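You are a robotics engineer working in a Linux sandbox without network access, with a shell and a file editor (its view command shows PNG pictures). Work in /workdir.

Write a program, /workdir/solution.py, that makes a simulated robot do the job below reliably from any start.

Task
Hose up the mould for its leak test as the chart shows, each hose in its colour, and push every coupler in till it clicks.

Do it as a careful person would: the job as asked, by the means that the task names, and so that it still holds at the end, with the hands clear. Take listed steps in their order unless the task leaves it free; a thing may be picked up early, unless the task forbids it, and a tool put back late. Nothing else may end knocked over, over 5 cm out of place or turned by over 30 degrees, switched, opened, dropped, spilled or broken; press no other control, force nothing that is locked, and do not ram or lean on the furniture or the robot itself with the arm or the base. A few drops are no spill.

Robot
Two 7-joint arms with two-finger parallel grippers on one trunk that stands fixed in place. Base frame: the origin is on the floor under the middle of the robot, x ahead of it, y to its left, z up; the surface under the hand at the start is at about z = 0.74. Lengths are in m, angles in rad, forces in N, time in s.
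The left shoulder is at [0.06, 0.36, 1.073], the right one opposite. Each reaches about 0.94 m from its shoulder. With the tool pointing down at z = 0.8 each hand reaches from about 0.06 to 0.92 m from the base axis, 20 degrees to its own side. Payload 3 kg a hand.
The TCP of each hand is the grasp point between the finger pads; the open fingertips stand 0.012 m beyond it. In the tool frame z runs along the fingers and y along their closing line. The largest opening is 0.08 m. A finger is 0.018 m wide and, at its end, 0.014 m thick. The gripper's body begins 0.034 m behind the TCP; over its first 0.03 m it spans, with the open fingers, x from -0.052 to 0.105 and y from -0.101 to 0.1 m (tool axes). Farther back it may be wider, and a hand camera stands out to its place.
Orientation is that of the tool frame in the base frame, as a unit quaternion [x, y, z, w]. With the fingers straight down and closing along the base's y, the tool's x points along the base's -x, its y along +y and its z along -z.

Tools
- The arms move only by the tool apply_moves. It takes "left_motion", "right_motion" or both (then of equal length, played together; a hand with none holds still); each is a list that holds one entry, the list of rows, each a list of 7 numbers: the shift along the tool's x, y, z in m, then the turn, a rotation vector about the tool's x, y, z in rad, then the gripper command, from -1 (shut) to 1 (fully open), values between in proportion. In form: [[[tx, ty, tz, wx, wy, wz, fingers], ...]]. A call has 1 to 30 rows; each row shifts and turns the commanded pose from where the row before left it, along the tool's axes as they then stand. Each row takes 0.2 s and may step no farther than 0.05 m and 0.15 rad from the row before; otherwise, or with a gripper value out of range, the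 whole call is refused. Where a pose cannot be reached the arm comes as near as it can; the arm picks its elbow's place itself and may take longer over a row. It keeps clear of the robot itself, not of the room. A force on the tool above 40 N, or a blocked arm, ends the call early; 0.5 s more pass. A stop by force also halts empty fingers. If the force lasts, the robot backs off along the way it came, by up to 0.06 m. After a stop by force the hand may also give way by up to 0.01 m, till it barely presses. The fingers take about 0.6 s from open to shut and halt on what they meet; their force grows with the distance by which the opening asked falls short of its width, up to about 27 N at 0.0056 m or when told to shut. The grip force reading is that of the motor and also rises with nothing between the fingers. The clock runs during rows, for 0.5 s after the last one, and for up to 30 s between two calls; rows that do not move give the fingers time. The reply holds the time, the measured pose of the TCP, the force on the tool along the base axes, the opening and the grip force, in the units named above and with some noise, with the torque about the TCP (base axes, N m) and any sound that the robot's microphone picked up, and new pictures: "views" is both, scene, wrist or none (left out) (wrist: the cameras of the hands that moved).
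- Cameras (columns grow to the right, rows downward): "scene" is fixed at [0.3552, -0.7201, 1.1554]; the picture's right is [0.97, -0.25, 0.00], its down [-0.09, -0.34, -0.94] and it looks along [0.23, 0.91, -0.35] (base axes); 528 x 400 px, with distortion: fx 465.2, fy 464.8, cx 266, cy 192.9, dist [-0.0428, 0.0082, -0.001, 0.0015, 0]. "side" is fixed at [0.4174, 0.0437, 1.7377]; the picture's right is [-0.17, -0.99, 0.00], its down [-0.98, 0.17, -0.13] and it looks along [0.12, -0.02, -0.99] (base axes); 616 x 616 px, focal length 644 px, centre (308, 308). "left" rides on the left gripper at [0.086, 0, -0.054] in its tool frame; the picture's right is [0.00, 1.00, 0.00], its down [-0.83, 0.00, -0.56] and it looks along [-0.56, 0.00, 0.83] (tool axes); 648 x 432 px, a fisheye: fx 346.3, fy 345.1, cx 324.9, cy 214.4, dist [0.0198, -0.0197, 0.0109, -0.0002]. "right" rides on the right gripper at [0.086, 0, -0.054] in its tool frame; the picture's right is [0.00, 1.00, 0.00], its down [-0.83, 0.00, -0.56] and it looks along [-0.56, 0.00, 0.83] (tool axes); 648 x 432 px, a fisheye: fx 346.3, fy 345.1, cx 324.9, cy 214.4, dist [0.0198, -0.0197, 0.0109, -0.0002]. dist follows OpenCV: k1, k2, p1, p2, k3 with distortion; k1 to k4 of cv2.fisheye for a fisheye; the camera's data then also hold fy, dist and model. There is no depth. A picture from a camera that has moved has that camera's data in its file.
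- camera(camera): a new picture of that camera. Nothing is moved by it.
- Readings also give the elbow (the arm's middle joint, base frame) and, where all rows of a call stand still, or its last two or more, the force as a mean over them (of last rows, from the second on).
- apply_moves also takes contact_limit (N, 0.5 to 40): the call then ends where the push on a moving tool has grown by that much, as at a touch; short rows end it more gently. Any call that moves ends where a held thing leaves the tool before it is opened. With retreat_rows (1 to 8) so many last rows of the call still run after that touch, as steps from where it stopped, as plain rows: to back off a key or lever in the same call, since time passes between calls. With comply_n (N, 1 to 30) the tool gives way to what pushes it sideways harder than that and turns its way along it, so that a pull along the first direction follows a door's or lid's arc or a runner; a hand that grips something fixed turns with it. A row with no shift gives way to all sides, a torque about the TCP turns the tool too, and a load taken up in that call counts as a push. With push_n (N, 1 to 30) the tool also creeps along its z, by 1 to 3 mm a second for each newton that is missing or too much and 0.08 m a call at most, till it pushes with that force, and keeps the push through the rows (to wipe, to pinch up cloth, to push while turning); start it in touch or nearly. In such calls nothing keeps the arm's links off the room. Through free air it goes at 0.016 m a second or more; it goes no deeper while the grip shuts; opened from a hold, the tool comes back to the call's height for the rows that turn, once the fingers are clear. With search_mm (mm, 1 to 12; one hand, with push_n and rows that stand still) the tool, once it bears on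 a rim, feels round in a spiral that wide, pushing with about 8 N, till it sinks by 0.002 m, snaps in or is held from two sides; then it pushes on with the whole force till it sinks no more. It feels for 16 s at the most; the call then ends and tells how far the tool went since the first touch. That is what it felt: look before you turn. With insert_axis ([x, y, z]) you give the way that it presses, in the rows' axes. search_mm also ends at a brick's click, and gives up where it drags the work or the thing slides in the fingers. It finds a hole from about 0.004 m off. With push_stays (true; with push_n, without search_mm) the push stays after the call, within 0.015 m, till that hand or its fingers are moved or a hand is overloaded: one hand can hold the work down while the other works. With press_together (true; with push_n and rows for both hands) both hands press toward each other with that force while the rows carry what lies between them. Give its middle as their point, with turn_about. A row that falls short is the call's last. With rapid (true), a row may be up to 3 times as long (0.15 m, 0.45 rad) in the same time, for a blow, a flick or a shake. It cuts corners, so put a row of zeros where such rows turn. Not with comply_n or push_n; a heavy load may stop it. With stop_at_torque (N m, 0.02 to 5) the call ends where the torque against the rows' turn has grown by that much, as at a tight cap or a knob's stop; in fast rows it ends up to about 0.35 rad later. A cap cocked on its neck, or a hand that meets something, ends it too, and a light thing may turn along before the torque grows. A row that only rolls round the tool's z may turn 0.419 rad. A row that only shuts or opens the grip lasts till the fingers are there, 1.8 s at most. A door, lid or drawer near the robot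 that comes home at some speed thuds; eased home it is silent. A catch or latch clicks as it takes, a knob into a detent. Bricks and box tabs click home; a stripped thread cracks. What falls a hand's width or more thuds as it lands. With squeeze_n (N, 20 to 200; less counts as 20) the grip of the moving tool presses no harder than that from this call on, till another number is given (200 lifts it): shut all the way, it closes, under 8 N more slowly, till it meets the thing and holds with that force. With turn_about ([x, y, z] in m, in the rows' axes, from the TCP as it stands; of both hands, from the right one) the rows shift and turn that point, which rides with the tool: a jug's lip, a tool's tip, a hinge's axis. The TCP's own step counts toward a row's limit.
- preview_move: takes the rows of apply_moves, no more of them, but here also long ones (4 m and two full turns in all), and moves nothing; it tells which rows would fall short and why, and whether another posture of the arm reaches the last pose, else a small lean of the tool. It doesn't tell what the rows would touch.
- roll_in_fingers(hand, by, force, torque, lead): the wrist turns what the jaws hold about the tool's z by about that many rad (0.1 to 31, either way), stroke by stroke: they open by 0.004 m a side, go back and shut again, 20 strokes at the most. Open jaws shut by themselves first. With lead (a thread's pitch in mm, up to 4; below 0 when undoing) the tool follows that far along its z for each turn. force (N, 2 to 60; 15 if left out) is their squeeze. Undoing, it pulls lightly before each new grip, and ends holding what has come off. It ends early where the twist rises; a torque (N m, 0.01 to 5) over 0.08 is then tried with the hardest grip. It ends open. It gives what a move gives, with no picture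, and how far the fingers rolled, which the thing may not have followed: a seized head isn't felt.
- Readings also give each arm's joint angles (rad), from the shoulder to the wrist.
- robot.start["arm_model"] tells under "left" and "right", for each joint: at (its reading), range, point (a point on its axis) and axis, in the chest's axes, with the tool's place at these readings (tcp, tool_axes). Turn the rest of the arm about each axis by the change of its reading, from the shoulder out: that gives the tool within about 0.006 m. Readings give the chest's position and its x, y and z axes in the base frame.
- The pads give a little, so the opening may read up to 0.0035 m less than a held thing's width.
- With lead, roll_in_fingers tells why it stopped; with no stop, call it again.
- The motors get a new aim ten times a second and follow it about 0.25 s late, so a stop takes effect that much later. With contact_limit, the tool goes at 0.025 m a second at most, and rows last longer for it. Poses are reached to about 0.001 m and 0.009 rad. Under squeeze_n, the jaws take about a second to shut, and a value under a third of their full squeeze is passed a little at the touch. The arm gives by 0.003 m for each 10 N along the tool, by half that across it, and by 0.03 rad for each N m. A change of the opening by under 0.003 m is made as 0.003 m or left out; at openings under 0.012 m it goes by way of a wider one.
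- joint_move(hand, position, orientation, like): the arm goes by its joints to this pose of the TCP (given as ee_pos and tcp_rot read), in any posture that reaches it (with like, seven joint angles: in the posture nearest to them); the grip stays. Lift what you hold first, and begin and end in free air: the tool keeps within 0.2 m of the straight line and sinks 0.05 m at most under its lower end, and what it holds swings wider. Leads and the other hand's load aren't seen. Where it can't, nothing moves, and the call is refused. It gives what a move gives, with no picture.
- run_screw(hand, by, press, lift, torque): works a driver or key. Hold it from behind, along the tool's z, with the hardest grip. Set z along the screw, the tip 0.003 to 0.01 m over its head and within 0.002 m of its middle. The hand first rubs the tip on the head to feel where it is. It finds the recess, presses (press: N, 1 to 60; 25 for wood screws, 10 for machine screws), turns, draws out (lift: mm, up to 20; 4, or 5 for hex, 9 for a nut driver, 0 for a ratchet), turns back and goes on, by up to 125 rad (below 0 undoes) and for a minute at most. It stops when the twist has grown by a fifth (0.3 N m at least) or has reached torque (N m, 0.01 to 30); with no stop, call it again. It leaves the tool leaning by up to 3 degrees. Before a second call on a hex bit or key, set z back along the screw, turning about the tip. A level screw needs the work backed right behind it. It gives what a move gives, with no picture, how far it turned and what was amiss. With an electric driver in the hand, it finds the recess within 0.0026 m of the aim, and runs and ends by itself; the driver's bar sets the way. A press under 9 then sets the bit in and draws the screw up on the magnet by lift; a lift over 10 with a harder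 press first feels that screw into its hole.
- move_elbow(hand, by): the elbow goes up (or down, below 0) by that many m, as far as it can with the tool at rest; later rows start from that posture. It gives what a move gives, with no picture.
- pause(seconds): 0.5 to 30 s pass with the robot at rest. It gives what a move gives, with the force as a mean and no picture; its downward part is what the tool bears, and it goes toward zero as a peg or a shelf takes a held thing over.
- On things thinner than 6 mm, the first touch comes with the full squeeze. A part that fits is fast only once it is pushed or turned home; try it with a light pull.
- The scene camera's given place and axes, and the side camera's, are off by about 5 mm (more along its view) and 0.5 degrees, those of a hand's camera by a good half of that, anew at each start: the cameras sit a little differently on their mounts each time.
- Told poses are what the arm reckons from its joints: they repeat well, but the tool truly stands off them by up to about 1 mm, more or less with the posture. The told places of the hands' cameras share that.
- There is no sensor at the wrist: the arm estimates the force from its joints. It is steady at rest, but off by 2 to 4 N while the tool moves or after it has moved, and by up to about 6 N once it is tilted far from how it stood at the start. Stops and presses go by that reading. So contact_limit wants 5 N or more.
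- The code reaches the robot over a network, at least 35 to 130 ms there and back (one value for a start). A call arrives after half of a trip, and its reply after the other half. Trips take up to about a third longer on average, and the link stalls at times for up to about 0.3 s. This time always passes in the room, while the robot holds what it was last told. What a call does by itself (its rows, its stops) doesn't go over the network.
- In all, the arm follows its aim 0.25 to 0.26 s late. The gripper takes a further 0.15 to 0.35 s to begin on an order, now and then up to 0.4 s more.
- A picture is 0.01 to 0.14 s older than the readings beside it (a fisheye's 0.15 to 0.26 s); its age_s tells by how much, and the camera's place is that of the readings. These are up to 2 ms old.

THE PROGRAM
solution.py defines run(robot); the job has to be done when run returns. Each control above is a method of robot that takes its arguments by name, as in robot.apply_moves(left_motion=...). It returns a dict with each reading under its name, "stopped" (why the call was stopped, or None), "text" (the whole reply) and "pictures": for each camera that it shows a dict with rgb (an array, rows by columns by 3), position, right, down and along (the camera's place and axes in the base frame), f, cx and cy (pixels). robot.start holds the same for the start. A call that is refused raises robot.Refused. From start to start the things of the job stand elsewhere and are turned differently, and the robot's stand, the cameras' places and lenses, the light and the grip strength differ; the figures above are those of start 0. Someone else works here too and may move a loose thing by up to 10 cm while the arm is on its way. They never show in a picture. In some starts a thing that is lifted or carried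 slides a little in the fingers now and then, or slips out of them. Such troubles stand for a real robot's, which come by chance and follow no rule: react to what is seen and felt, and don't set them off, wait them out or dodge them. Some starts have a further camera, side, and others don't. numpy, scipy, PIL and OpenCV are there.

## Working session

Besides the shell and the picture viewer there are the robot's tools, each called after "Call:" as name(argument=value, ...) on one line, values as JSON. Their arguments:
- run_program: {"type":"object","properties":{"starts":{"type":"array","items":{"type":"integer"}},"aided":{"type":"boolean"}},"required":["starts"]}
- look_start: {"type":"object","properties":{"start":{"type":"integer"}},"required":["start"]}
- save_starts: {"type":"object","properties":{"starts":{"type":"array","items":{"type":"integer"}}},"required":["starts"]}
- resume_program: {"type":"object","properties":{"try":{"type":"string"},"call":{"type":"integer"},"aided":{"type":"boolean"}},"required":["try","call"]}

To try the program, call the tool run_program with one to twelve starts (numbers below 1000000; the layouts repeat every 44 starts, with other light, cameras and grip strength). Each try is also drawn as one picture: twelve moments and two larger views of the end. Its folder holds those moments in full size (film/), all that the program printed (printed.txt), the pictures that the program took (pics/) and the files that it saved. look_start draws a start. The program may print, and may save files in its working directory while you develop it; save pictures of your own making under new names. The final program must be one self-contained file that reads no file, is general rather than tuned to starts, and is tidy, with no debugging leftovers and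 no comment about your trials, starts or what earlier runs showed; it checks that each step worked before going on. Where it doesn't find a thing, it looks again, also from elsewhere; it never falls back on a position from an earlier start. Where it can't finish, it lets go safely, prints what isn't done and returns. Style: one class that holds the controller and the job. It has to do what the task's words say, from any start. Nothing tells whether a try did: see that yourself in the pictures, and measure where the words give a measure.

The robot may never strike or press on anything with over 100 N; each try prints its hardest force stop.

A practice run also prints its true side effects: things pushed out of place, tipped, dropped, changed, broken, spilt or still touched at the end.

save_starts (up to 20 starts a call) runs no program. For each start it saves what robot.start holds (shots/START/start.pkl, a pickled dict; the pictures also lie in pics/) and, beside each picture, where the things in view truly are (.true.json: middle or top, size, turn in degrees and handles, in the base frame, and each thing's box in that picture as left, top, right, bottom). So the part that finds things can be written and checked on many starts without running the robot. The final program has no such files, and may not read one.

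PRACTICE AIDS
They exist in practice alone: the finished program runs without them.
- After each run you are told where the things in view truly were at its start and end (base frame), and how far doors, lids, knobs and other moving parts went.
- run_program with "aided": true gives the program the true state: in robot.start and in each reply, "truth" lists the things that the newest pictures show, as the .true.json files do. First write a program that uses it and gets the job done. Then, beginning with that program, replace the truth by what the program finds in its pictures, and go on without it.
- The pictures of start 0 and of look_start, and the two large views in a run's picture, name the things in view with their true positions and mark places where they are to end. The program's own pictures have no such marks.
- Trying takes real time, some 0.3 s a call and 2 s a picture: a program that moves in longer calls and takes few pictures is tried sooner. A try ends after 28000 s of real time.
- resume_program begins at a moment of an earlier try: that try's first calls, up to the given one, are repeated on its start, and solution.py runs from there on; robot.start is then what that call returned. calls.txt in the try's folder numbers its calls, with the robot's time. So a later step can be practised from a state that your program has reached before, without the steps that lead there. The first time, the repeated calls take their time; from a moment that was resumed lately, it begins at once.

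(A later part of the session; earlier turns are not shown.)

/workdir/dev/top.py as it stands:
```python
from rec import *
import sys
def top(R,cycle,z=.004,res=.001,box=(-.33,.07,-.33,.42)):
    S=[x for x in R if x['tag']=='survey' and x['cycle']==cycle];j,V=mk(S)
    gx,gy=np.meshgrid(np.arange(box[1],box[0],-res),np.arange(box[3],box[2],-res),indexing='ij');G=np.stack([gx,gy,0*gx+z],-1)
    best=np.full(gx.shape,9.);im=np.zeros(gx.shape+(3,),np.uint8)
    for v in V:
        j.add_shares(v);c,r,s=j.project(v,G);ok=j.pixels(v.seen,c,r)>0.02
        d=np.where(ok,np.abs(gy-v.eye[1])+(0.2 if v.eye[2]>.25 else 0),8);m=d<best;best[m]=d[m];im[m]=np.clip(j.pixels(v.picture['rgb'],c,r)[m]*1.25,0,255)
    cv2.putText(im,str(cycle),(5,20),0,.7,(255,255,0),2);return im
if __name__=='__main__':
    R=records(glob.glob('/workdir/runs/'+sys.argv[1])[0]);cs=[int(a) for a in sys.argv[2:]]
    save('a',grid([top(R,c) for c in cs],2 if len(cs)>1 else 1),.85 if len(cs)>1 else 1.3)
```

Call:
run_program(starts=[2204,2207,2208,2219,2224,2234,2238,2248,2251])

```text
start 2204: the program ran to its end; ended at 774 s after 322 calls; force stops 0; side effects: none; picture: runs/028_start2204/film.png
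truly, at the start (base frame, m): blue hose middle [0.596, 0.071, 0.746]; blue coupler middle [0.68, 0.143, 0.748], turned -61.0 degrees; blue coupler middle [0.703, 0.104, 0.748], turned -62.0 degrees; blue hose middle [0.551, 0.244, 0.744]; blue coupler middle [0.662, 0.248, 0.748], turned -99.0 degrees; blue coupler middle [0.656, 0.206, 0.748], turned -99.0 degrees; red hose middle [0.561, 0.329, 0.744]; red coupler middle [0.659, 0.38, 0.748], turned -74.0 degrees; red coupler middle [0.671, 0.339, 0.748], turned -74.0 degrees; red hose middle [0.532, 0.069, 0.751]; red coupler middle [0.637, 0.041, 0.749], turned -116.0 degrees; red coupler middle [0.628, 0.016, 0.749], turned -110.0 degrees; black hose middle [0.552, -0.151, 0.744]; black coupler middle [0.641, -0.106, 0.748], turned -75.0 degrees; black coupler middle [0.651, -0.146, 0.748], turned -75.0 degrees; guide bush middle [0.67, 0.48, 0.753], turned -90.0 degrees
truly, at the end (base frame, m): blue hose middle [0.621, 0.038, 0.776]; blue coupler middle [0.728, -0.015, 0.782], turned 90.0 degrees; blue coupler middle [0.728, 0.09, 0.782], turned 90.0 degrees; blue hose middle [0.624, 0.24, 0.767]; blue coupler middle [0.728, 0.31, 0.782], turned -89.0 degrees; blue coupler middle [0.728, 0.17, 0.782], turned -90.0 degrees; red hose middle [0.621, 0.185, 0.77]; red coupler middle [0.728, 0.24, 0.782], turned -90.0 degrees; red coupler middle [0.728, 0.13, 0.782], turned -90.0 degrees; red hose middle [0.628, -0.043, 0.772]; red coupler middle [0.728, 0.05, 0.782], turned -89.0 degrees; red coupler middle [0.728, -0.134, 0.782], turned -91.0 degrees; black hose middle [0.632, -0.074, 0.769]; black coupler middle [0.728, -0.055, 0.782], turned -90.0 degrees; black coupler middle [0.728, -0.095, 0.782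], turned -90.0 degrees; guide bush middle [0.67, 0.48, 0.753], turned -90.0 degrees

start 2207: the program ran to its end; ended at 1080 s after 446 calls; force stops 0; side effects: none; picture: runs/028_start2207/film.png
truly, at the start (base frame, m): blue hose middle [0.628, 0.013, 0.744]; blue coupler middle [0.722, 0.073, 0.748], turned -68.0 degrees; blue coupler middle [0.737, 0.034, 0.748], turned -68.0 degrees; blue hose middle [0.56, 0.137, 0.744]; blue coupler middle [0.669, 0.156, 0.748], turned -91.0 degrees; blue coupler middle [0.669, 0.114, 0.748], turned -91.0 degrees; red hose middle [0.627, 0.23, 0.744]; red coupler middle [0.724, 0.284, 0.748], turned -72.0 degrees; red coupler middle [0.737, 0.244, 0.748], turned -72.0 degrees; red hose middle [0.572, -0.101, 0.751]; red coupler middle [0.65, -0.028, 0.748], turned 138.0 degrees; red coupler middle [0.672, -0.065, 0.748], turned 106.0 degrees; black hose middle [0.597, -0.096, 0.748]; black coupler middle [0.691, -0.132, 0.748], turned -124.0 degrees; black coupler middle [0.662, -0.173, 0.748], turned -126.0 degrees; locating ring middle [0.575, 0.43, 0.745], turned -90.0 degrees
truly, at the end (base frame, m): blue hose middle [0.67, -0.015, 0.777]; blue coupler middle [0.778, 0.04, 0.782], turned -90.0 degrees; blue coupler middle [0.778, -0.065, 0.782], turned -90.0 degrees; blue hose middle [0.674, 0.19, 0.767]; blue coupler middle [0.778, 0.26, 0.782], turned -90.0 degrees; blue coupler middle [0.778, 0.121, 0.782], turned -90.0 degrees; red hose middle [0.671, 0.135, 0.77]; red coupler middle [0.778, 0.19, 0.782], turned -90.0 degrees; red coupler middle [0.778, 0.08, 0.782], turned -90.0 degrees; red hose middle [0.678, -0.093, 0.779]; red coupler middle [0.778, -0.184, 0.782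], turned 89.0 degrees; red coupler middle [0.778, 0.0, 0.782], turned 91.0 degrees; black hose middle [0.681, -0.124, 0.776]; black coupler middle [0.778, -0.145, 0.782], turned 90.0 degrees; black coupler middle [0.778, -0.105, 0.782], turned 90.0 degrees; guide bush middle [0.72, 0.43, 0.753], turned -90.0 degrees

start 2208: the program ran to its end; ended at 852 s after 359 calls; force stops 0; side effects: none; picture: runs/028_start2208/film.png
truly, at the start (base frame, m): blue hose middle [0.584, 0.038, 0.75]; blue coupler middle [0.693, 0.063, 0.748], turned -88.0 degrees; blue coupler middle [0.693, 0.032, 0.749], turned -81.0 degrees; blue hose middle [0.616, 0.178, 0.744]; blue coupler middle [0.726, 0.195, 0.748], turned -92.0 degrees; blue coupler middle [0.725, 0.153, 0.748], turned -92.0 degrees; red hose middle [0.518, 0.242, 0.744]; red coupler middle [0.627, 0.263, 0.748], turned -90.0 degrees; red coupler middle [0.627, 0.221, 0.748], turned -90.0 degrees; red hose middle [0.615, 0.005, 0.748]; red coupler middle [0.707, -0.052, 0.748], turned 64.0 degrees; red coupler middle [0.684, -0.074, 0.75], turned 33.0 degrees; black hose middle [0.585, -0.153, 0.744]; black coupler middle [0.684, -0.166, 0.748], turned -110.0 degrees; black coupler middle [0.67, -0.205, 0.748], turned -109.0 degrees; locating ring middle [0.575, 0.43, 0.745], turned -90.0 degrees
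truly, at the end (base frame, m): blue hose middle [0.671, -0.015, 0.772]; blue coupler middle [0.778, 0.04, 0.782], turned -90.0 degrees; blue coupler middle [0.778, -0.065, 0.782], turned -90.0 degrees; blue hose middle [0.673, 0.193, 0.774]; blue coupler middle [0.778, 0.26, 0.782], turned -89.0 degrees; blue coupler middle [0.778, 0.12, 0.781], turned -91.0 degrees; red hose middle [0.671, 0.136, 0.777]; red coupler middle [0.778, 0.19, 0.782], turned -90.0 degrees; red coupler middle [0.778, 0.08, 0.782], turned -90.0 degrees; red hose middle [0.678, -0.092, 0.772]; red coupler middle [0.778, 0.0, 0.782], turned -90.0 degrees; red coupler middle [0.778, -0.184, 0.782], turned -91.0 degrees; black hose middle [0.681, -0.124, 0.769]; black coupler middle [0.778, -0.105, 0.782], turned -90.0 degrees; black coupler middle [0.778, -0.145, 0.782], turned -90.0 degrees; guide bush middle [0.72, 0.43, 0.753], turned -90.0 degrees

start 2219: the program ran to its end; ended at 788 s after 325 calls; force stops 1, the hardest at 40 N; side effects: none; picture: runs/028_start2219/film.png
truly, at the start (base frame, m): blue hose middle [0.451, 0.066, 0.744]; blue coupler middle [0.562, 0.076, 0.748], turned -96.0 degrees; blue coupler middle [0.558, 0.034, 0.748], turned -96.0 degrees; blue hose middle [0.454, 0.177, 0.747]; blue coupler middle [0.56, 0.147, 0.748], turned -115.0 degrees; blue coupler middle [0.55, 0.124, 0.748], turned -109.0 degrees; red hose middle [0.411, 0.21, 0.747]; red coupler middle [0.504, 0.267, 0.748], turned -69.0 degrees; red coupler middle [0.516, 0.244, 0.748], turned -63.0 degrees; red hose middle [0.475, -0.075, 0.744]; red coupler middle [0.571, -0.018, 0.748], turned -70.0 degrees; red coupler middle [0.585, -0.057, 0.748], turned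 -70.0 degrees; black hose middle [0.49, -0.187, 0.744]; black coupler middle [0.583, -0.151, 0.748], turned -81.0 degrees; black coupler middle [0.589, -0.193, 0.748], turned -81.0 degrees; hose chart middle [0.819, 0.025, 0.883], turned -87.0 degrees
truly, at the end (base frame, m): blue hose middle [0.521, -0.014, 0.77]; blue coupler middle [0.628, 0.04, 0.782], turned -90.0 degrees; blue coupler middle [0.628, -0.065, 0.782], turned -90.0 degrees; blue hose middle [0.524, 0.19, 0.767]; blue coupler middle [0.628, 0.26, 0.782], turned -89.0 degrees; blue coupler middle [0.628, 0.12, 0.782], turned -90.0 degrees; red hose middle [0.521, 0.135, 0.77]; red coupler middle [0.628, 0.19, 0.782], turned -90.0 degrees; red coupler middle [0.628, 0.08, 0.782], turned -90.0 degrees; red hose middle [0.529, -0.092, 0.77]; red coupler middle [0.628, 0.0, 0.782], turned -89.0 degrees; red coupler middle [0.628, -0.184, 0.782], turned -91.0 degrees; black hose middle [0.532, -0.123, 0.767]; black coupler middle [0.628, -0.105, 0.782], turned -90.0 degrees; black coupler middle [0.628, -0.145, 0.782], turned -90.0 degrees; knurled nut middle [0.638, 0.425, 0.748], turned 90.0 degrees

start 2224: the program ran to its end; ended at 1011 s after 403 calls; force stops 0; side effects: none; picture: runs/028_start2224/film.png
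truly, at the start (base frame, m): blue hose middle [0.487, 0.017, 0.744]; blue coupler middle [0.579, 0.08, 0.748], turned -66.0 degrees; blue coupler middle [0.596, 0.042, 0.748], turned -66.0 degrees; blue hose middle [0.539, 0.181, 0.747]; blue coupler middle [0.648, 0.175, 0.748], turned -103.0 degrees; blue coupler middle [0.645, 0.148, 0.748], turned -97.0 degrees; red hose middle [0.513, 0.21, 0.746]; red coupler middle [0.594, 0.285, 0.748], turned -58.0 degrees; red coupler middle [0.614, 0.256, 0.748], turned -55.0 degrees; red hose middle [0.519, -0.092, 0.744]; red coupler middle [0.618, -0.041, 0.748], turned -74.0 degrees; red coupler middle [0.629, -0.082, 0.748], turned -74.0 degrees; black hose middle [0.528, -0.172, 0.744]; black coupler middle [0.624, -0.146, 0.748], turned -87.0 degrees; black coupler middle [0.626, -0.188, 0.748], turned -87.0 degrees; locating ring middle [0.475, 0.43, 0.745], turned -90.0 degrees
truly, at the end (base frame, m): blue hose middle [0.571, -0.013, 0.769]; blue coupler middle [0.678, 0.04, 0.782], turned -90.0 degrees; blue coupler middle [0.677, -0.065, 0.782], turned -90.0 degrees; blue hose middle [0.574, 0.19, 0.767]; blue coupler middle [0.678, 0.26, 0.782], turned -89.0 degrees; blue coupler middle [0.678, 0.12, 0.782], turned -90.0 degrees; red hose middle [0.571, 0.135, 0.769]; red coupler middle [0.678, 0.19, 0.781], turned -90.0 degrees; red coupler middle [0.678, 0.08, 0.782], turned -90.0 degrees; red hose middle [0.579, -0.093, 0.769]; red coupler middle [0.678, 0.0, 0.782], turned -89.0 degrees; red coupler middle [0.678, -0.185, 0.782], turned -91.0 degrees; black hose middle [0.582, -0.124, 0.766]; black coupler middle [0.678, -0.105, 0.782], turned -90.0 degrees; black coupler middle [0.678, -0.145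, 0.782], turned -90.0 degrees; guide bush middle [0.62, 0.43, 0.753], turned -90.0 degrees

start 2234: the program ran to its end; ended at 825 s after 345 calls; force stops 0; side effects: none; picture: runs/028_start2234/film.png
truly, at the start (base frame, m): blue hose middle [0.514, -0.055, 0.744]; blue coupler middle [0.62, -0.02, 0.748], turned -82.0 degrees; blue coupler middle [0.625, -0.061, 0.748], turned -82.0 degrees; blue hose middle [0.57, 0.036, 0.744]; blue coupler middle [0.663, 0.098, 0.748], turned -67.0 degrees; blue coupler middle [0.679, 0.06, 0.748], turned -67.0 degrees; red hose middle [0.532, 0.152, 0.744]; red coupler middle [0.632, 0.199, 0.748], turned -75.0 degrees; red coupler middle [0.643, 0.159, 0.748], turned -75.0 degrees; red hose middle [0.565, -0.209, 0.746]; red coupler middle [0.66, -0.151, 0.748], turned -69.0 degrees; red coupler middle [0.67, -0.179, 0.748], turned -63.0 degrees; black hose middle [0.511, -0.247, 0.745]; black coupler middle [0.609, -0.231, 0.749], turned -94.0 degrees; black coupler middle [0.609, -0.272, 0.748], turned -93.0 degrees; return spring middle [0.605, 0.335, 0.75], turned -90.0 degrees
truly, at the end (base frame, m): blue hose middle [0.621, -0.113, 0.77]; blue coupler middle [0.728, -0.06, 0.782], turned -90.0 degrees; blue coupler middle [0.728, -0.165, 0.782], turned -90.0 degrees; blue hose middle [0.624, 0.09, 0.767]; blue coupler middle [0.728, 0.16, 0.782], turned -89.0 degrees; blue coupler middle [0.728, 0.02, 0.782], turned -90.0 degrees; red hose middle [0.621, 0.035, 0.77]; red coupler middle [0.728, 0.09, 0.782], turned -90.0 degrees; red coupler middle [0.728, -0.02, 0.782], turned -90.0 degrees; red hose middle [0.629, -0.193, 0.771]; red coupler middle [0.728, -0.1, 0.782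], turned -89.0 degrees; red coupler middle [0.728, -0.285, 0.782], turned -91.0 degrees; black hose middle [0.632, -0.224, 0.768]; black coupler middle [0.728, -0.205, 0.782], turned -90.0 degrees; black coupler middle [0.728, -0.245, 0.782], turned -90.0 degrees; guide bush middle [0.67, 0.39, 0.753], turned -90.0 degrees

start 2238: the program ran to its end; ended at 736 s after 303 calls; force stops 0; side effects: none; picture: runs/028_start2238/film.png
truly, at the start (base frame, m): blue hose middle [0.55, -0.042, 0.744]; blue coupler middle [0.66, -0.062, 0.748], turned -111.0 degrees; blue coupler middle [0.645, -0.101, 0.748], turned -111.0 degrees; blue hose middle [0.546, 0.035, 0.744]; blue coupler middle [0.656, 0.051, 0.748], turned -92.0 degrees; blue coupler middle [0.654, 0.009, 0.748], turned -92.0 degrees; red hose middle [0.554, 0.113, 0.744]; red coupler middle [0.664, 0.132, 0.748], turned -92.0 degrees; red coupler middle [0.663, 0.09, 0.748], turned -91.0 degrees; red hose middle [0.512, -0.225, 0.748]; red coupler middle [0.613, -0.181, 0.748], turned -78.0 degrees; red coupler middle [0.623, -0.221, 0.748], turned -77.0 degrees; black hose middle [0.502, -0.26, 0.747]; black coupler middle [0.596, -0.293, 0.749], turned -120.0 degrees; black coupler middle [0.58, -0.321, 0.748], turned -116.0 degrees; locating ring middle [0.525, 0.28, 0.745], turned -90.0 degrees
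truly, at the end (base frame, m): blue hose middle [0.621, -0.163, 0.77]; blue coupler middle [0.728, -0.11, 0.782], turned -90.0 degrees; blue coupler middle [0.728, -0.215, 0.782], turned -90.0 degrees; blue hose middle [0.624, 0.04, 0.767]; blue coupler middle [0.728, 0.11, 0.782], turned -90.0 degrees; blue coupler middle [0.728, -0.03, 0.782], turned -90.0 degrees; red hose middle [0.621, -0.015, 0.77]; red coupler middle [0.728, 0.04, 0.782], turned -90.0 degrees; red coupler middle [0.728, -0.07, 0.782], turned -90.0 degrees; red hose middle [0.629, -0.242, 0.77]; red coupler middle [0.728, -0.15, 0.782], turned -89.0 degrees; red coupler middle [0.728, -0.334, 0.782], turned -91.0 degrees; black hose middle [0.632, -0.273, 0.767]; black coupler middle [0.728, -0.255, 0.782], turned -90.0 degrees; black coupler middle [0.728, -0.295, 0.782], turned -90.0 degrees; sprue bush middle [0.598, 0.445, 0.759], turned -90.0 degrees

start 2248: the program ran to its end; ended at 771 s after 325 calls; force stops 0; side effects: none; picture: runs/028_start2248/film.png
truly, at the start (base frame, m): blue hose middle [0.595, 0.071, 0.746]; blue coupler middle [0.68, 0.143, 0.748], turned -61.0 degrees; blue coupler middle [0.703, 0.104, 0.748], turned -62.0 degrees; blue hose middle [0.55, 0.244, 0.744]; blue coupler middle [0.662, 0.248, 0.748], turned -99.0 degrees; blue coupler middle [0.655, 0.207, 0.748], turned -99.0 degrees; red hose middle [0.561, 0.329, 0.744]; red coupler middle [0.659, 0.38, 0.748], turned -74.0 degrees; red coupler middle [0.671, 0.34, 0.748], turned -74.0 degrees; red hose middle [0.532, 0.069, 0.751]; red coupler middle [0.637, 0.041, 0.749], turned -116.0 degrees; red coupler middle [0.628, 0.016, 0.749], turned -110.0 degrees; black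 hose middle [0.552, -0.151, 0.744]; black coupler middle [0.641, -0.105, 0.748], turned -75.0 degrees; black coupler middle [0.652, -0.146, 0.748], turned -75.0 degrees; locating ring middle [0.525, 0.48, 0.745], turned -90.0 degrees
truly, at the end (base frame, m): blue hose middle [0.621, 0.038, 0.775]; blue coupler middle [0.728, -0.015, 0.781], turned 90.0 degrees; blue coupler middle [0.728, 0.09, 0.782], turned 90.0 degrees; blue hose middle [0.624, 0.24, 0.767]; blue coupler middle [0.728, 0.31, 0.782], turned -89.0 degrees; blue coupler middle [0.728, 0.17, 0.782], turned -90.0 degrees; red hose middle [0.621, 0.185, 0.77]; red coupler middle [0.728, 0.24, 0.782], turned -90.0 degrees; red coupler middle [0.728, 0.13, 0.782], turned -90.0 degrees; red hose middle [0.628, -0.043, 0.772]; red coupler middle [0.728, 0.05, 0.782], turned -89.0 degrees; red coupler middle [0.728, -0.134, 0.782], turned -91.0 degrees; black hose middle [0.632, -0.073, 0.769]; black coupler middle [0.728, -0.055, 0.782], turned -90.0 degrees; black coupler middle [0.728, -0.095, 0.782], turned -90.0 degrees; guide bush middle [0.67, 0.48, 0.753], turned -90.0 degrees

start 2251: the program ran to its end; ended at 1081 s after 440 calls; force stops 0; side effects: none; picture: runs/028_start2251/film.png
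truly, at the start (base frame, m): blue hose middle [0.628, 0.013, 0.744]; blue coupler middle [0.722, 0.073, 0.748], turned -68.0 degrees; blue coupler middle [0.737, 0.034, 0.748], turned -68.0 degrees; blue hose middle [0.56, 0.137, 0.744]; blue coupler middle [0.669, 0.156, 0.748], turned -91.0 degrees; blue coupler middle [0.669, 0.114, 0.748], turned -91.0 degrees; red hose middle [0.627, 0.23, 0.744]; red coupler middle [0.724, 0.284, 0.748], turned -72.0 degrees; red coupler middle [0.737, 0.244, 0.748], turned -72.0 degrees; red hose middle [0.572, -0.101, 0.751]; red coupler middle [0.65, -0.029, 0.748], turned 138.0 degrees; red coupler middle [0.672, -0.066, 0.748], turned 106.0 degrees; black hose middle [0.597, -0.096, 0.748]; black coupler middle [0.691, -0.132, 0.748], turned -124.0 degrees; black coupler middle [0.662, -0.173, 0.748], turned -126.0 degrees; locating ring middle [0.575, 0.43, 0.745], turned -90.0 degrees
truly, at the end (base frame, m): blue hose middle [0.671, -0.014, 0.773]; blue coupler middle [0.778, 0.04, 0.782], turned -90.0 degrees; blue coupler middle [0.778, -0.065, 0.782], turned -90.0 degrees; blue hose middle [0.674, 0.19, 0.767]; blue coupler middle [0.778, 0.26, 0.782], turned -90.0 degrees; blue coupler middle [0.778, 0.12, 0.782], turned -90.0 degrees; red hose middle [0.671, 0.135, 0.77]; red coupler middle [0.778, 0.19, 0.782], turned -90.0 degrees; red coupler middle [0.778, 0.08, 0.782], turned -90.0 degrees; red hose middle [0.68, -0.095, 0.78]; red coupler middle [0.778, -0.184, 0.782], turned 88.0 degrees; red coupler middle [0.778, 0.0, 0.782], turned 91.0 degrees; black hose middle [0.681, -0.125, 0.771]; black coupler middle [0.778, -0.105, 0.782], turned -90.0 degrees; black coupler middle [0.778, -0.145, 0.782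], turned -90.0 degrees; guide bush middle [0.72, 0.43, 0.753], turned -90.0 degrees
```

```bash
cd /workdir && cp -r src tmp/src_028 && python3 dev/sum.py '028_*'; grep -B8 -A5 FORCE40 runs/028_start2219/log.txt | cut -c1-200
```

```text
2204: j l1r l2rhj l3b l4r D'' E''j F'' OUT2' C'' IN2'j A''' IN1'' OUT1'' B'  => t=774 cycles 15 []
2207:  l1r l2b l3r l4r l5r d6kh d7kh l8kh D'' E'' F'''j OUT2'' C'' IN2' A''''''''''!p'''''''''!p''!p!i A'' IN1'' OUT1''' B'  => t=1080 cycles 20 []
2208:  l1r l2bh l3r D'' E''j F'' OUT2'' C'' IN2'' A'' IN1'''!p''!p''!p!i IN1'''' OUT1''''' d14rh B''''  => t=852 cycles 16 []
2219: jj l1rhj l2r D'' E'j F'' OUT2'' C'' IN2'' l9bh*F40*!sj l10bh A''j IN1''j OUT1''j B''  => t=788 cycles 15 []
2224:  l1bh l2bj l3bj l4rhj l5b l6b l7r l8rhj D'' E''j F' OUT2' C'' IN2' A''j IN1' OUT1'' B''j  => t=1011 cycles 19 []
2234: j l1r l2b l3b l4rh*thud* l5kj D'' E' F''j OUT2''j C'' IN2''j A'' IN1'' OUT1'' B''j  => t=825 cycles 16 []
2238: j l1r l2r l3khj D'' E'' F''j OUT2''j C'' IN2'' A'' IN1' OUT1'' B''  => t=736 cycles 14 []
2248:  l1r l2rh l3bhj l4r D'' E'' F'' OUT2'' C''j IN2'' A''' IN1' OUT1' B'''''j  => t=771 cycles 15 []
2251:  l1r l2b l3r l4r l5kh l6r D' E'' F''''''''''''''!p'''''''''''''!p''''''!p!i l10r F'' OUT2''j C'' IN2' A'' IN1'' OUT1'' B''  => t=1081 cycles 19 []
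  plan cost 3.20 l blu(-75,95,8 y-44 p-0 s0.82) b12 at[-79.8 108.3  16.5] yaw-36 tilt20 open21 slant0 
  plan cost 0.20 l blu(-75,95,8 y-44 p-0 s0.82) b77 at[-127.   150.2   15.5] yaw-52 tilt20 open30 slant0 
  plan cost 3.16 l blu(-89,79,8 y-36 p-0 s0.82) b12 at[-102.8   81.9   16.5] yaw-44 tilt20 open21 slant0 
  plan cost 0.20 l blu(-89,79,8 y-36 p-0 s0.82) b77 at[-152.1  122.4   15.5] yaw-33 tilt20 open30 slant0 
  lift cost 1.00 l blu(-75,95,8 y-44 p-0 s0.82) b77 at[-127.   150.2   15.5] yaw-52 tilt20 open30 slant0 burden 0.00 goal 175
ACT 9 lay_out cost 1.00 l blu(-75,95,8 y-44 p-0 s0.82) b77 at[-127.   150.2   15.5] yaw-52 tilt20 open30 slant0 0.175
    199 t=487 take l [-142.2  172.3   85.5] F [-1.   0.6  1.1] w30.0   
    200 t=492 take l [-127.2  150.1   15.5] F [-0.1 -0.1  2.5] w30.0   
    201 t=493 take l [-127.1  150.6   15.5] F [-0.4  1.7  2.5] w7.0 FORCE40  
    202 t=499 swing l [-102.6  114.1  216.3] F [ 0.6  0.3 -0.2] w0.0   
    203 t=502 swing l [-142.5  114.6   74.2] F [0.7 0.1 1.2] w0.0   
  FAILED swing
    204 t=503 let_go l [-142.5  114.7   74.4] F [0.4 0.2 1.3] w26.1   
    205 t=504 let_go l [-167.3  115.2  140.5] F [-0.6 -0.4  0.5] w26.1   
```

```bash
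cd /workdir/dev && python3 top.py '028_start2207' 4 5 6 7 && grep -E '^(ACT|  lift)' ../runs/028_start2207/log.txt | cut -c1-170 | head -24
```

```text
  lift cost 0.00 l red(-51,196,8 y18 p-1 s0.82) b9 at[-59.6 192.7  16.5] yaw18 tilt19 open30 slant0 burden 0.00 goal 250
ACT 1 lay_out cost 0.00 l red(-51,196,8 y18 p-1 s0.82) b9 at[-59.6 192.7  16.5] yaw18 tilt19 open30 slant0 0.25
  lift cost 0.00 l blu(-52,-15,8 y22 p0 s0.76) b9 at[-60.1 -18.6  16.5] yaw22 tilt20 open30 slant0 burden 0.00 goal 5
ACT 2 lay_out cost 0.00 l blu(-52,-15,8 y22 p0 s0.76) b9 at[-60.1 -18.6  16.5] yaw22 tilt20 open30 slant0 0.005
  lift cost 0.66 r red(-139,-78,8 y48 p-2 s0.86) b9 at[-145.6  -84.6   16.5] yaw48 tilt18 open25 slant0 burden 0.27 goal -95
ACT 3 lay_out cost 0.66 r red(-139,-78,8 y48 p-2 s0.86) b9 at[-145.6  -84.6   16.5] yaw48 tilt18 open25 slant0 -0.095
  lift cost 0.00 r red(-89,-97,9 y-2 p0 s0.90) b9 at[-97.5 -96.6  16.5] yaw-2 tilt20 open30 slant0 burden 0.00 goal -95
ACT 4 lay_out cost 0.00 r red(-89,-97,9 y-2 p0 s0.90) b9 at[-97.5 -96.6  16.5] yaw-2 tilt20 open30 slant0 -0.095
  lift cost 0.00 r red(-89,-95,9 y-1 p0 s0.87) b9 at[-98.  -95.2  16.5] yaw-1 tilt20 open30 slant0 burden 0.00 goal -95
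ACT 5 lay_out cost 0.00 r red(-89,-95,9 y-1 p0 s0.87) b9 at[-98.  -95.2  16.5] yaw-1 tilt20 open30 slant0 -0.095
ACT 6 drag cost 0.81 r bla(-105,-163,8 y-133 p-5 s0.73) b194 at[-33.4 -21.   15.5] yaw3 tilt25 open30 slant0 [-31.7 -14.9   0. ]
ACT 7 drag cost 0.64 r bla(-91,-190,8 y-119 p-2 s0.72) b176 at[-49.2 -36.7  15.5] yaw-20 tilt20 open30 slant0 [-23.2  29.7   0. ]
  lift cost 1.89 r bla(-45,-155,8 y-61 p-0 s0.67) b131 at[-95.2 -35.3  15.8] yaw-55 tilt20 open30 slant0 burden 0.00 goal -225
ACT 8 lay_out cost 1.89 r bla(-45,-155,8 y-61 p-0 s0.67) b131 at[-95.2 -35.3  15.8] yaw-55 tilt20 open30 slant0 -0.225
ACT 9 plug cost 0.00 r bla(-93,-149,8 y11 p-0 s0.77) b9 at[-102.3 -150.4   16.5] yaw11 tilt20 open30 slant0 D
ACT 10 plug cost 0.32 r bla(-65,-274,8 y-43 p0 s0.72) b9 at[ -72.1 -268.3   16.5] yaw-35 tilt20 open30 slant0 E
ACT 11 plug cost 0.00 r red(-109,-105,8 y-5 p-1 s0.89) b9 at[-118.1 -104.5   16.5] yaw-5 tilt19 open30 slant0 F
ACT 12 plug cost 0.35 r red(-93,-100,8 y55 p-0 s0.88) b9 at[ -98.1 -106.9   16.5] yaw47 tilt13 open30 slant0 OUT 2
ACT 13 plug cost 0.32 r blu(-85,11,8 y2 p-1 s0.81) b12 at[-97.    7.7  16.5] yaw2 tilt19 open30 slant0 C
ACT 14 plug cost 0.18 l blu(-69,11,8 y44 p-3 s0.79) b9 at[-75.5   4.8  16.5] yaw36 tilt17 open30 slant0 IN 2
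ACT 15 plug cost 0.00 l blu(-119,107,8 y-1 p-1 s0.87) b9 at[-128.2  107.7   16.5] yaw-1 tilt19 open30 slant0 A
ACT 16 plug cost 0.00 l blu(-109,174,8 y0 p0 s0.86) b9 at[-118.3  174.2   16.5] yaw0 tilt20 open30 slant0 A
ACT 17 plug cost 0.23 l blu(-48,104,8 y-33 p-0 s0.78) b9 at[-55.9 109.   16.5] yaw-25 tilt20 open30 slant0 IN 1
ACT 18 plug cost 0.00 l red(-89,249,8 y-2 p-0 s0.87) b9 at[-98.  249.3  16.5] yaw-2 tilt20 open30 slant0 OUT 1
```

View /workdir/tmp/a.png

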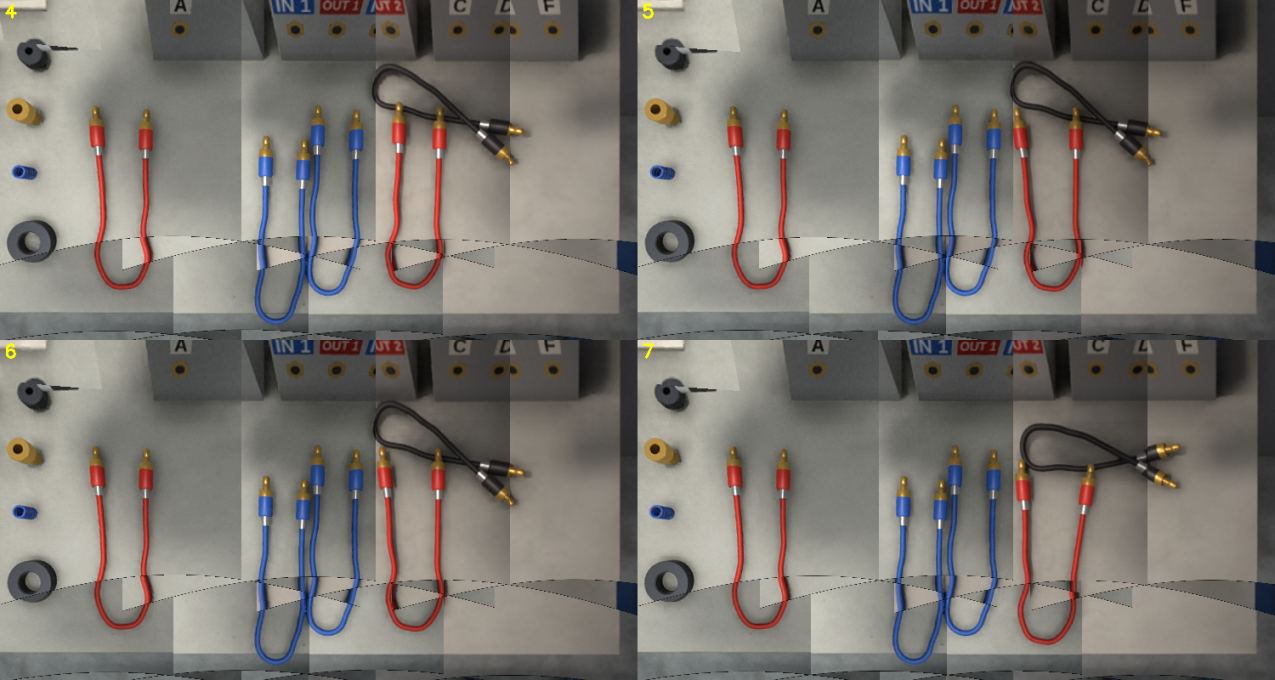

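```bash
cd /workdir && awk '/^ACT 15 /,/^SURVEY 16/' runs/028_start2207/log.txt | cut -c1-130 | head -24; awk '/^ACT 9 /,/^SURVEY 10/' runs/028_start2251/log.txt | cut -c1-130 | head -26;  awk '/^ACT 11 /,/^SURVEY 12/' runs/028_start2208/log.txt | cut -c1-130 | head -20
```

```text
ACT 15 plug cost 0.00 l blu(-119,107,8 y-1 p-1 s0.87) b9 at[-128.2  107.7   16.5] yaw-1 tilt19 open30 slant0 A
    313 t=778 take l [-152.3  107.2   87.6] F [ 1.  -0.5  0.7] w30.0   
  there True [ 0.3 -1.3  0. ] 0.57
    314 t=782 take l [-127.6  108.5   16.3] F [-0.6 -1.2  0.4] w30.0   
    315 t=783 take l [-127.6  108.5   16.3] F [-0.7 -1.1  0.6] w14.8   
    316 t=787 swing l [-74.3 170.   75.1] F [-0.4 -0.4 -0.7] w14.8   
    317 t=790 insert l [-48.3 210.5  50.2] F [ 0.7 -0.2 -0.1] w14.8   
    318 t=791 insert l [-34.4 210.6  49.9] F [-0.1 -1.5 -0.9] w14.6 TOUCH  
    319 t=798 push_home l [-27.6 210.8  45.1] F [-1.8 -1.  -2.3] w14.6 SANK  
    320 t=800 push_home l [-26.8 210.9  43.8] F [-20.8   0.3   3.4] w14.6   
    321 t=801 push_home l [-24.1 210.9  46.6] F [-21.4   0.9   0.9] w14.6   
    322 t=803 push_home l [-22.7 210.8  46.3] F [-23.    0.8   3.7] w14.6   
    323 t=805 push_home l [-19.9 210.7  48.1] F [-23.    1.    2.3] w14.6   
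    324 t=807 push_home l [-18.7 209.9  47.8] F [-23.7   3.2   3.2] w14.8   
    325 t=808 push_home l [-18.  211.5  48.1] F [-20.8   1.2   4.1] w14.6   
    326 t=810 push_home l [-16.4 210.6  48.3] F [-22.5   1.6   5.7] w14.6   
    327 t=812 push_home l [-15.5 210.1  48.5] F [-21.9   0.6   4.7] w14.8   
    328 t=813 push_home l [-15.5 210.1  48.5] F [-15.   -1.6   3.9] w14.8   
  FAILED push_home
    329 t=815 insert l [-44.1 210.   48.5] F [ 0.4 -0.8 -1.4] w14.8   
    330 t=817 insert l [-27.2 209.8  53.2] F [-0.9 -0.8 -1.9] w14.8   
    331 t=818 push_home l [-24.7 209.7  50. ] F [-22.3  -0.3  -2.2] w14.6   
    332 t=820 push_home l [-23.8 209.8  47.2] F [-22.   -0.   -3.1] w14.6   
    333 t=822 push_home l [-23.  209.5  46. ] F [-21.9   1.1  -3.4] w14.6   
ACT 9 plug cost 0.00 r red(-90,-93,8 y-0 p-1 s0.90) b9 at[-99.2 -92.6  16.5] yaw-0 tilt19 open30 slant0 F
    191 t=490 take r [-124.2  -93.6   87.2] F [ 1.3  0.3 -0.4] w29.7   
  there True [ 1.6 -0.3  0. ] 0.59
    192 t=494 take r [-98.9 -91.7  17.2] F [ 1.  -0.   0.8] w29.7   
    193 t=495 take r [-99.  -91.8  17.1] F [ 1.2 -0.1  0.8] w14.6   
    194 t=500 swing r [ -75.3 -139.2   75.1] F [ 0.9 -0.2 -0.3] w14.3   
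    195 t=503 insert r [ -47.9 -234.4   50.3] F [ 2.  -0.3 -1.1] w14.3   
    196 t=504 insert r [ -38.9 -234.    51. ] F [ 1.   0.1 -1. ] w14.3 TOUCH  
    197 t=522 push_home r [ -30.1 -235.1   43.1] F [-1.3  0.2 -1.3] w14.6 SANK  
    198 t=524 push_home r [ -28.9 -234.9   41.6] F [-22.4  -2.4   2.7] w14.6   
    199 t=526 push_home r [ -26.  -235.2   46.3] F [-21.1  -2.6   0.6] w14.6   
    200 t=527 push_home r [ -26.1 -235.3   45.3] F [-24.2  -3.   -0.6] w14.6   
    201 t=529 push_home r [ -24.4 -235.2   47.3] F [-22.8  -3.5   1.2] w14.6   
    202 t=531 push_home r [ -24.2 -235.9   47.1] F [-23.5  -2.4   0.9] w14.6   
    203 t=533 push_home r [ -23.4 -234.4   47. ] F [-22.9  -3.6   3.8] w14.6   
    204 t=534 push_home r [ -22.4 -234.7   46.9] F [-23.5  -2.7   4.9] w14.6   
    205 t=536 push_home r [ -21.6 -236.    47.8] F [-24.9  -0.8   3.5] w14.6   
    206 t=538 push_home r [ -20.7 -234.5   47.9] F [-25.6  -4.1   3.4] w14.6   
    207 t=540 push_home r [ -18.4 -234.9   48.8] F [-21.7  -4.6   2.7] w14.6   
    208 t=542 push_home r [ -17.4 -235.8   48.9] F [-22.8  -2.6   2.9] w14.6   
    209 t=543 push_home r [ -17.8 -235.6   49.2] F [-24.2  -4.9   1.1] w14.6   
    210 t=544 push_home r [ -18.1 -235.4   49.4] F [-15.5  -2.2  -0.1] w14.6   
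  FAILED push_home
    211 t=547 insert r [ -43.8 -233.7   53.1] F [ 1.  -0.5 -1. ] w14.6   
    212 t=549 insert r [ -31.8 -234.7   53.4] F [ 1.5 -0.8 -1.8] w14.6 TOUCH  
    213 t=551 push_home r [ -29.5 -234.5   51. ] F [-21.6  -0.7  -2.1] w14.6   
ACT 11 plug cost 0.28 l blu(-50,105,8 y-33 p0 s0.79) b12 at[-59.7 111.3  16.5] yaw-25 tilt14 open30 slant0 IN 1
    238 t=574 take l [-76.  119.3  89.9] F [ 1.2  0.5 -0.5] w29.8   
  there True [-0.4 -0.1 -0. ] 0.60
    239 t=578 take l [-60.2 111.1  16.4] F [-0.8 -0.2 -0.5] w29.8   
    240 t=580 take l [-60.1 111.3  16.5] F [-0.9  0.3  0.3] w14.6   
    241 t=581 plug l [-72.1 116.7  69.4] F [-1.4 -0.8 -1.3] w14.6   
    242 t=584 insert l [-51.4  70.4  50.1] F [-1.2 -0.   0. ] w14.5   
    243 t=586 insert l [-41.7  70.   49.9] F [-0.3  0.3 -1.7] w14.3 TOUCH  
    244 t=597 push_home l [-19.5  67.4  51.6] F [-2.   1.   0.4] w14.8 SANK  
    245 t=598 push_home l [-17.6  66.7  50. ] F [-20.9   3.4   2.9] w14.8   
    246 t=599 push_home l [-17.9  66.3  50.8] F [-14.4   1.6   4.2] w14.8   
  FAILED push_home
    247 t=601 insert l [-45.3  70.5  51.9] F [2.2 0.5 1.3] w14.8   
    248 t=603 insert l [-32.   71.3  51. ] F [-1.2  1.8  1.1] w14.8   
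    249 t=604 push_home l [-17.6  70.6  49.6] F [-22.1   2.4   3.7] w14.8   
    250 t=605 push_home l [-17.8  70.5  50.3] F [-15.4   2.    3.6] w14.8   
  FAILED push_home
    251 t=607 insert l [-44.9  70.3  52.1] F [1.4 0.4 2.8] w14.8   
    252 t=609 insert l [-32.1  70.2  45.9] F [0.2 0.5 2. ] w14.8   
    253 t=611 push_home l [-18.9  69.5  44. ] F [-18.1   2.9   1.6] w14.8   
```

```bash
cd /workdir && awk '/^ACT 4 /,/^ACT 5/' runs/028_start2234/log.txt | cut -c1-330; python3 dev/sum.py '02[04578]_*' > tmp/all.txt; echo; grep -o ' l[0-9]*[rbk]h' tmp/all.txt | wc -l;  grep -o ' [^ ]*\(thud\|stop\|F40\|!\)[^ ]*' tmp/all.txt | tr -d "'" | tr '\n' ' '
```

```text
ACT 4 lay_out cost 2.31 r red(-79,-102,8 y21 p0 s0.89) b41 at[-117.8 -116.1   15.5] yaw21 tilt20 open21 slant0 -0.035
    91 t=224 take r [-141.7 -125.6   85.4] F [ 3.8 -1.4  3.2] w20.6   
    92 t=229 take r [-117.5 -116.    15.7] F [ 0.6 -1.   0.4] w20.6   
    93 t=230 take r [-117.5 -116.    15.7] F [ 0.6 -0.9  0.5] w5.7   
    94 t=236 swing r [-81.4 -95.1 219.5] F [ 2.9 -0.1  0.2] w5.7  thud 
    95 t=239 swing r [-106.1  -94.6   73.9] F [ 0.2 -1.3 -0.4] w5.7   
    96 t=240 put_down r [-131.9  -95.5   74.7] F [ 2.5  1.2 -0.6] w5.7   
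    97 t=244 put_down r [-130.8  -35.7   15.8] F [1.7 0.2 1.9] w5.7   
    98 t=245 let_go r [-130.9  -35.7   15.8] F [1.4 0.5 1.7] w25.7   
    99 t=246 let_go r [-154.9  -35.7   82. ] F [ 4.2 -0.3  1.3] w25.7   
SURVEY 5 call 110 t=270 10 bla(-155,-167,8 y-49 p0 s0.79)~bla(-120,-141,8 y-50 p0 s0.76)m0.00 | red(-81,-95,10 y3 p-6 s0.84)~red(-88,-34,8 y5 p-3 s0.87)m0.00 | blu(-88,5,8 y-3 p-1 s0.80)~blu(-85,64,8 y4 p-0 s0.81)m0.00 | blu(-85,124,8 y-3 p-0 s0.81)~blu(-88,176,8 y0 p-0 s0.81)m0.00 | red(-90,250,8 y-1 p-1 s0.86)~red(-87,308,8 y5
  plan cost 0.00 r bla(-120,-141,8 y-50 p0 s0.76) b9 at[-126.1 -133.7   16.5] yaw-50 tilt20 open30 slant0 
  plan cost 0.56 r bla(-120,-141,8 y-50 p0 s0.76) b86 at[-175.   -71.9   15.5] yaw-66 tilt20 open25 slant0 
  plan cost 0.00 r bla(-155,-167,8 y-49 p0 s0.79) b9 at[-160.6 -160.4   16.5] yaw-49 tilt20 open30 slant0 
  plan cost 0.00 r bla(-155,-167,8 y-49 p0 s0.79) b32 at[-175.6 -142.9   15.5] yaw-49 tilt20 open30 slant0 
  lift cost 1.83 r bla(-155,-167,8 y-49 p0 s0.79) b9 at[-160.6 -160.4   16.5] yaw-49 tilt20 open30 slant0 burden 0.71 goal -225
ACT 5 lay_out cost 1.83 r bla(-155,-167,8 y-49 p0 s0.79) b9 at[-160.6 -160.4   16.5] yaw-49 tilt20 open30 slant0 -0.225

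64
 D*stop*!s  A*stop*!s  A*stop*!s  F*stop*!s  D?!t  D*stop*!s  D?!t  A*stop**thud*!s  A*stop*!s  A*stop*!s  l4rh*thud*j  D*stop*!s  C*stop*!s  A*stop*!s  IN2!p!p!p!i  l4b*thud*  C*stop*!s  IN2*stop*  A!p!p!p!i  IN1!p!p!p!i  l9bh*F40*!sj  l4rh*thud*  F!p!p!p!i 
```

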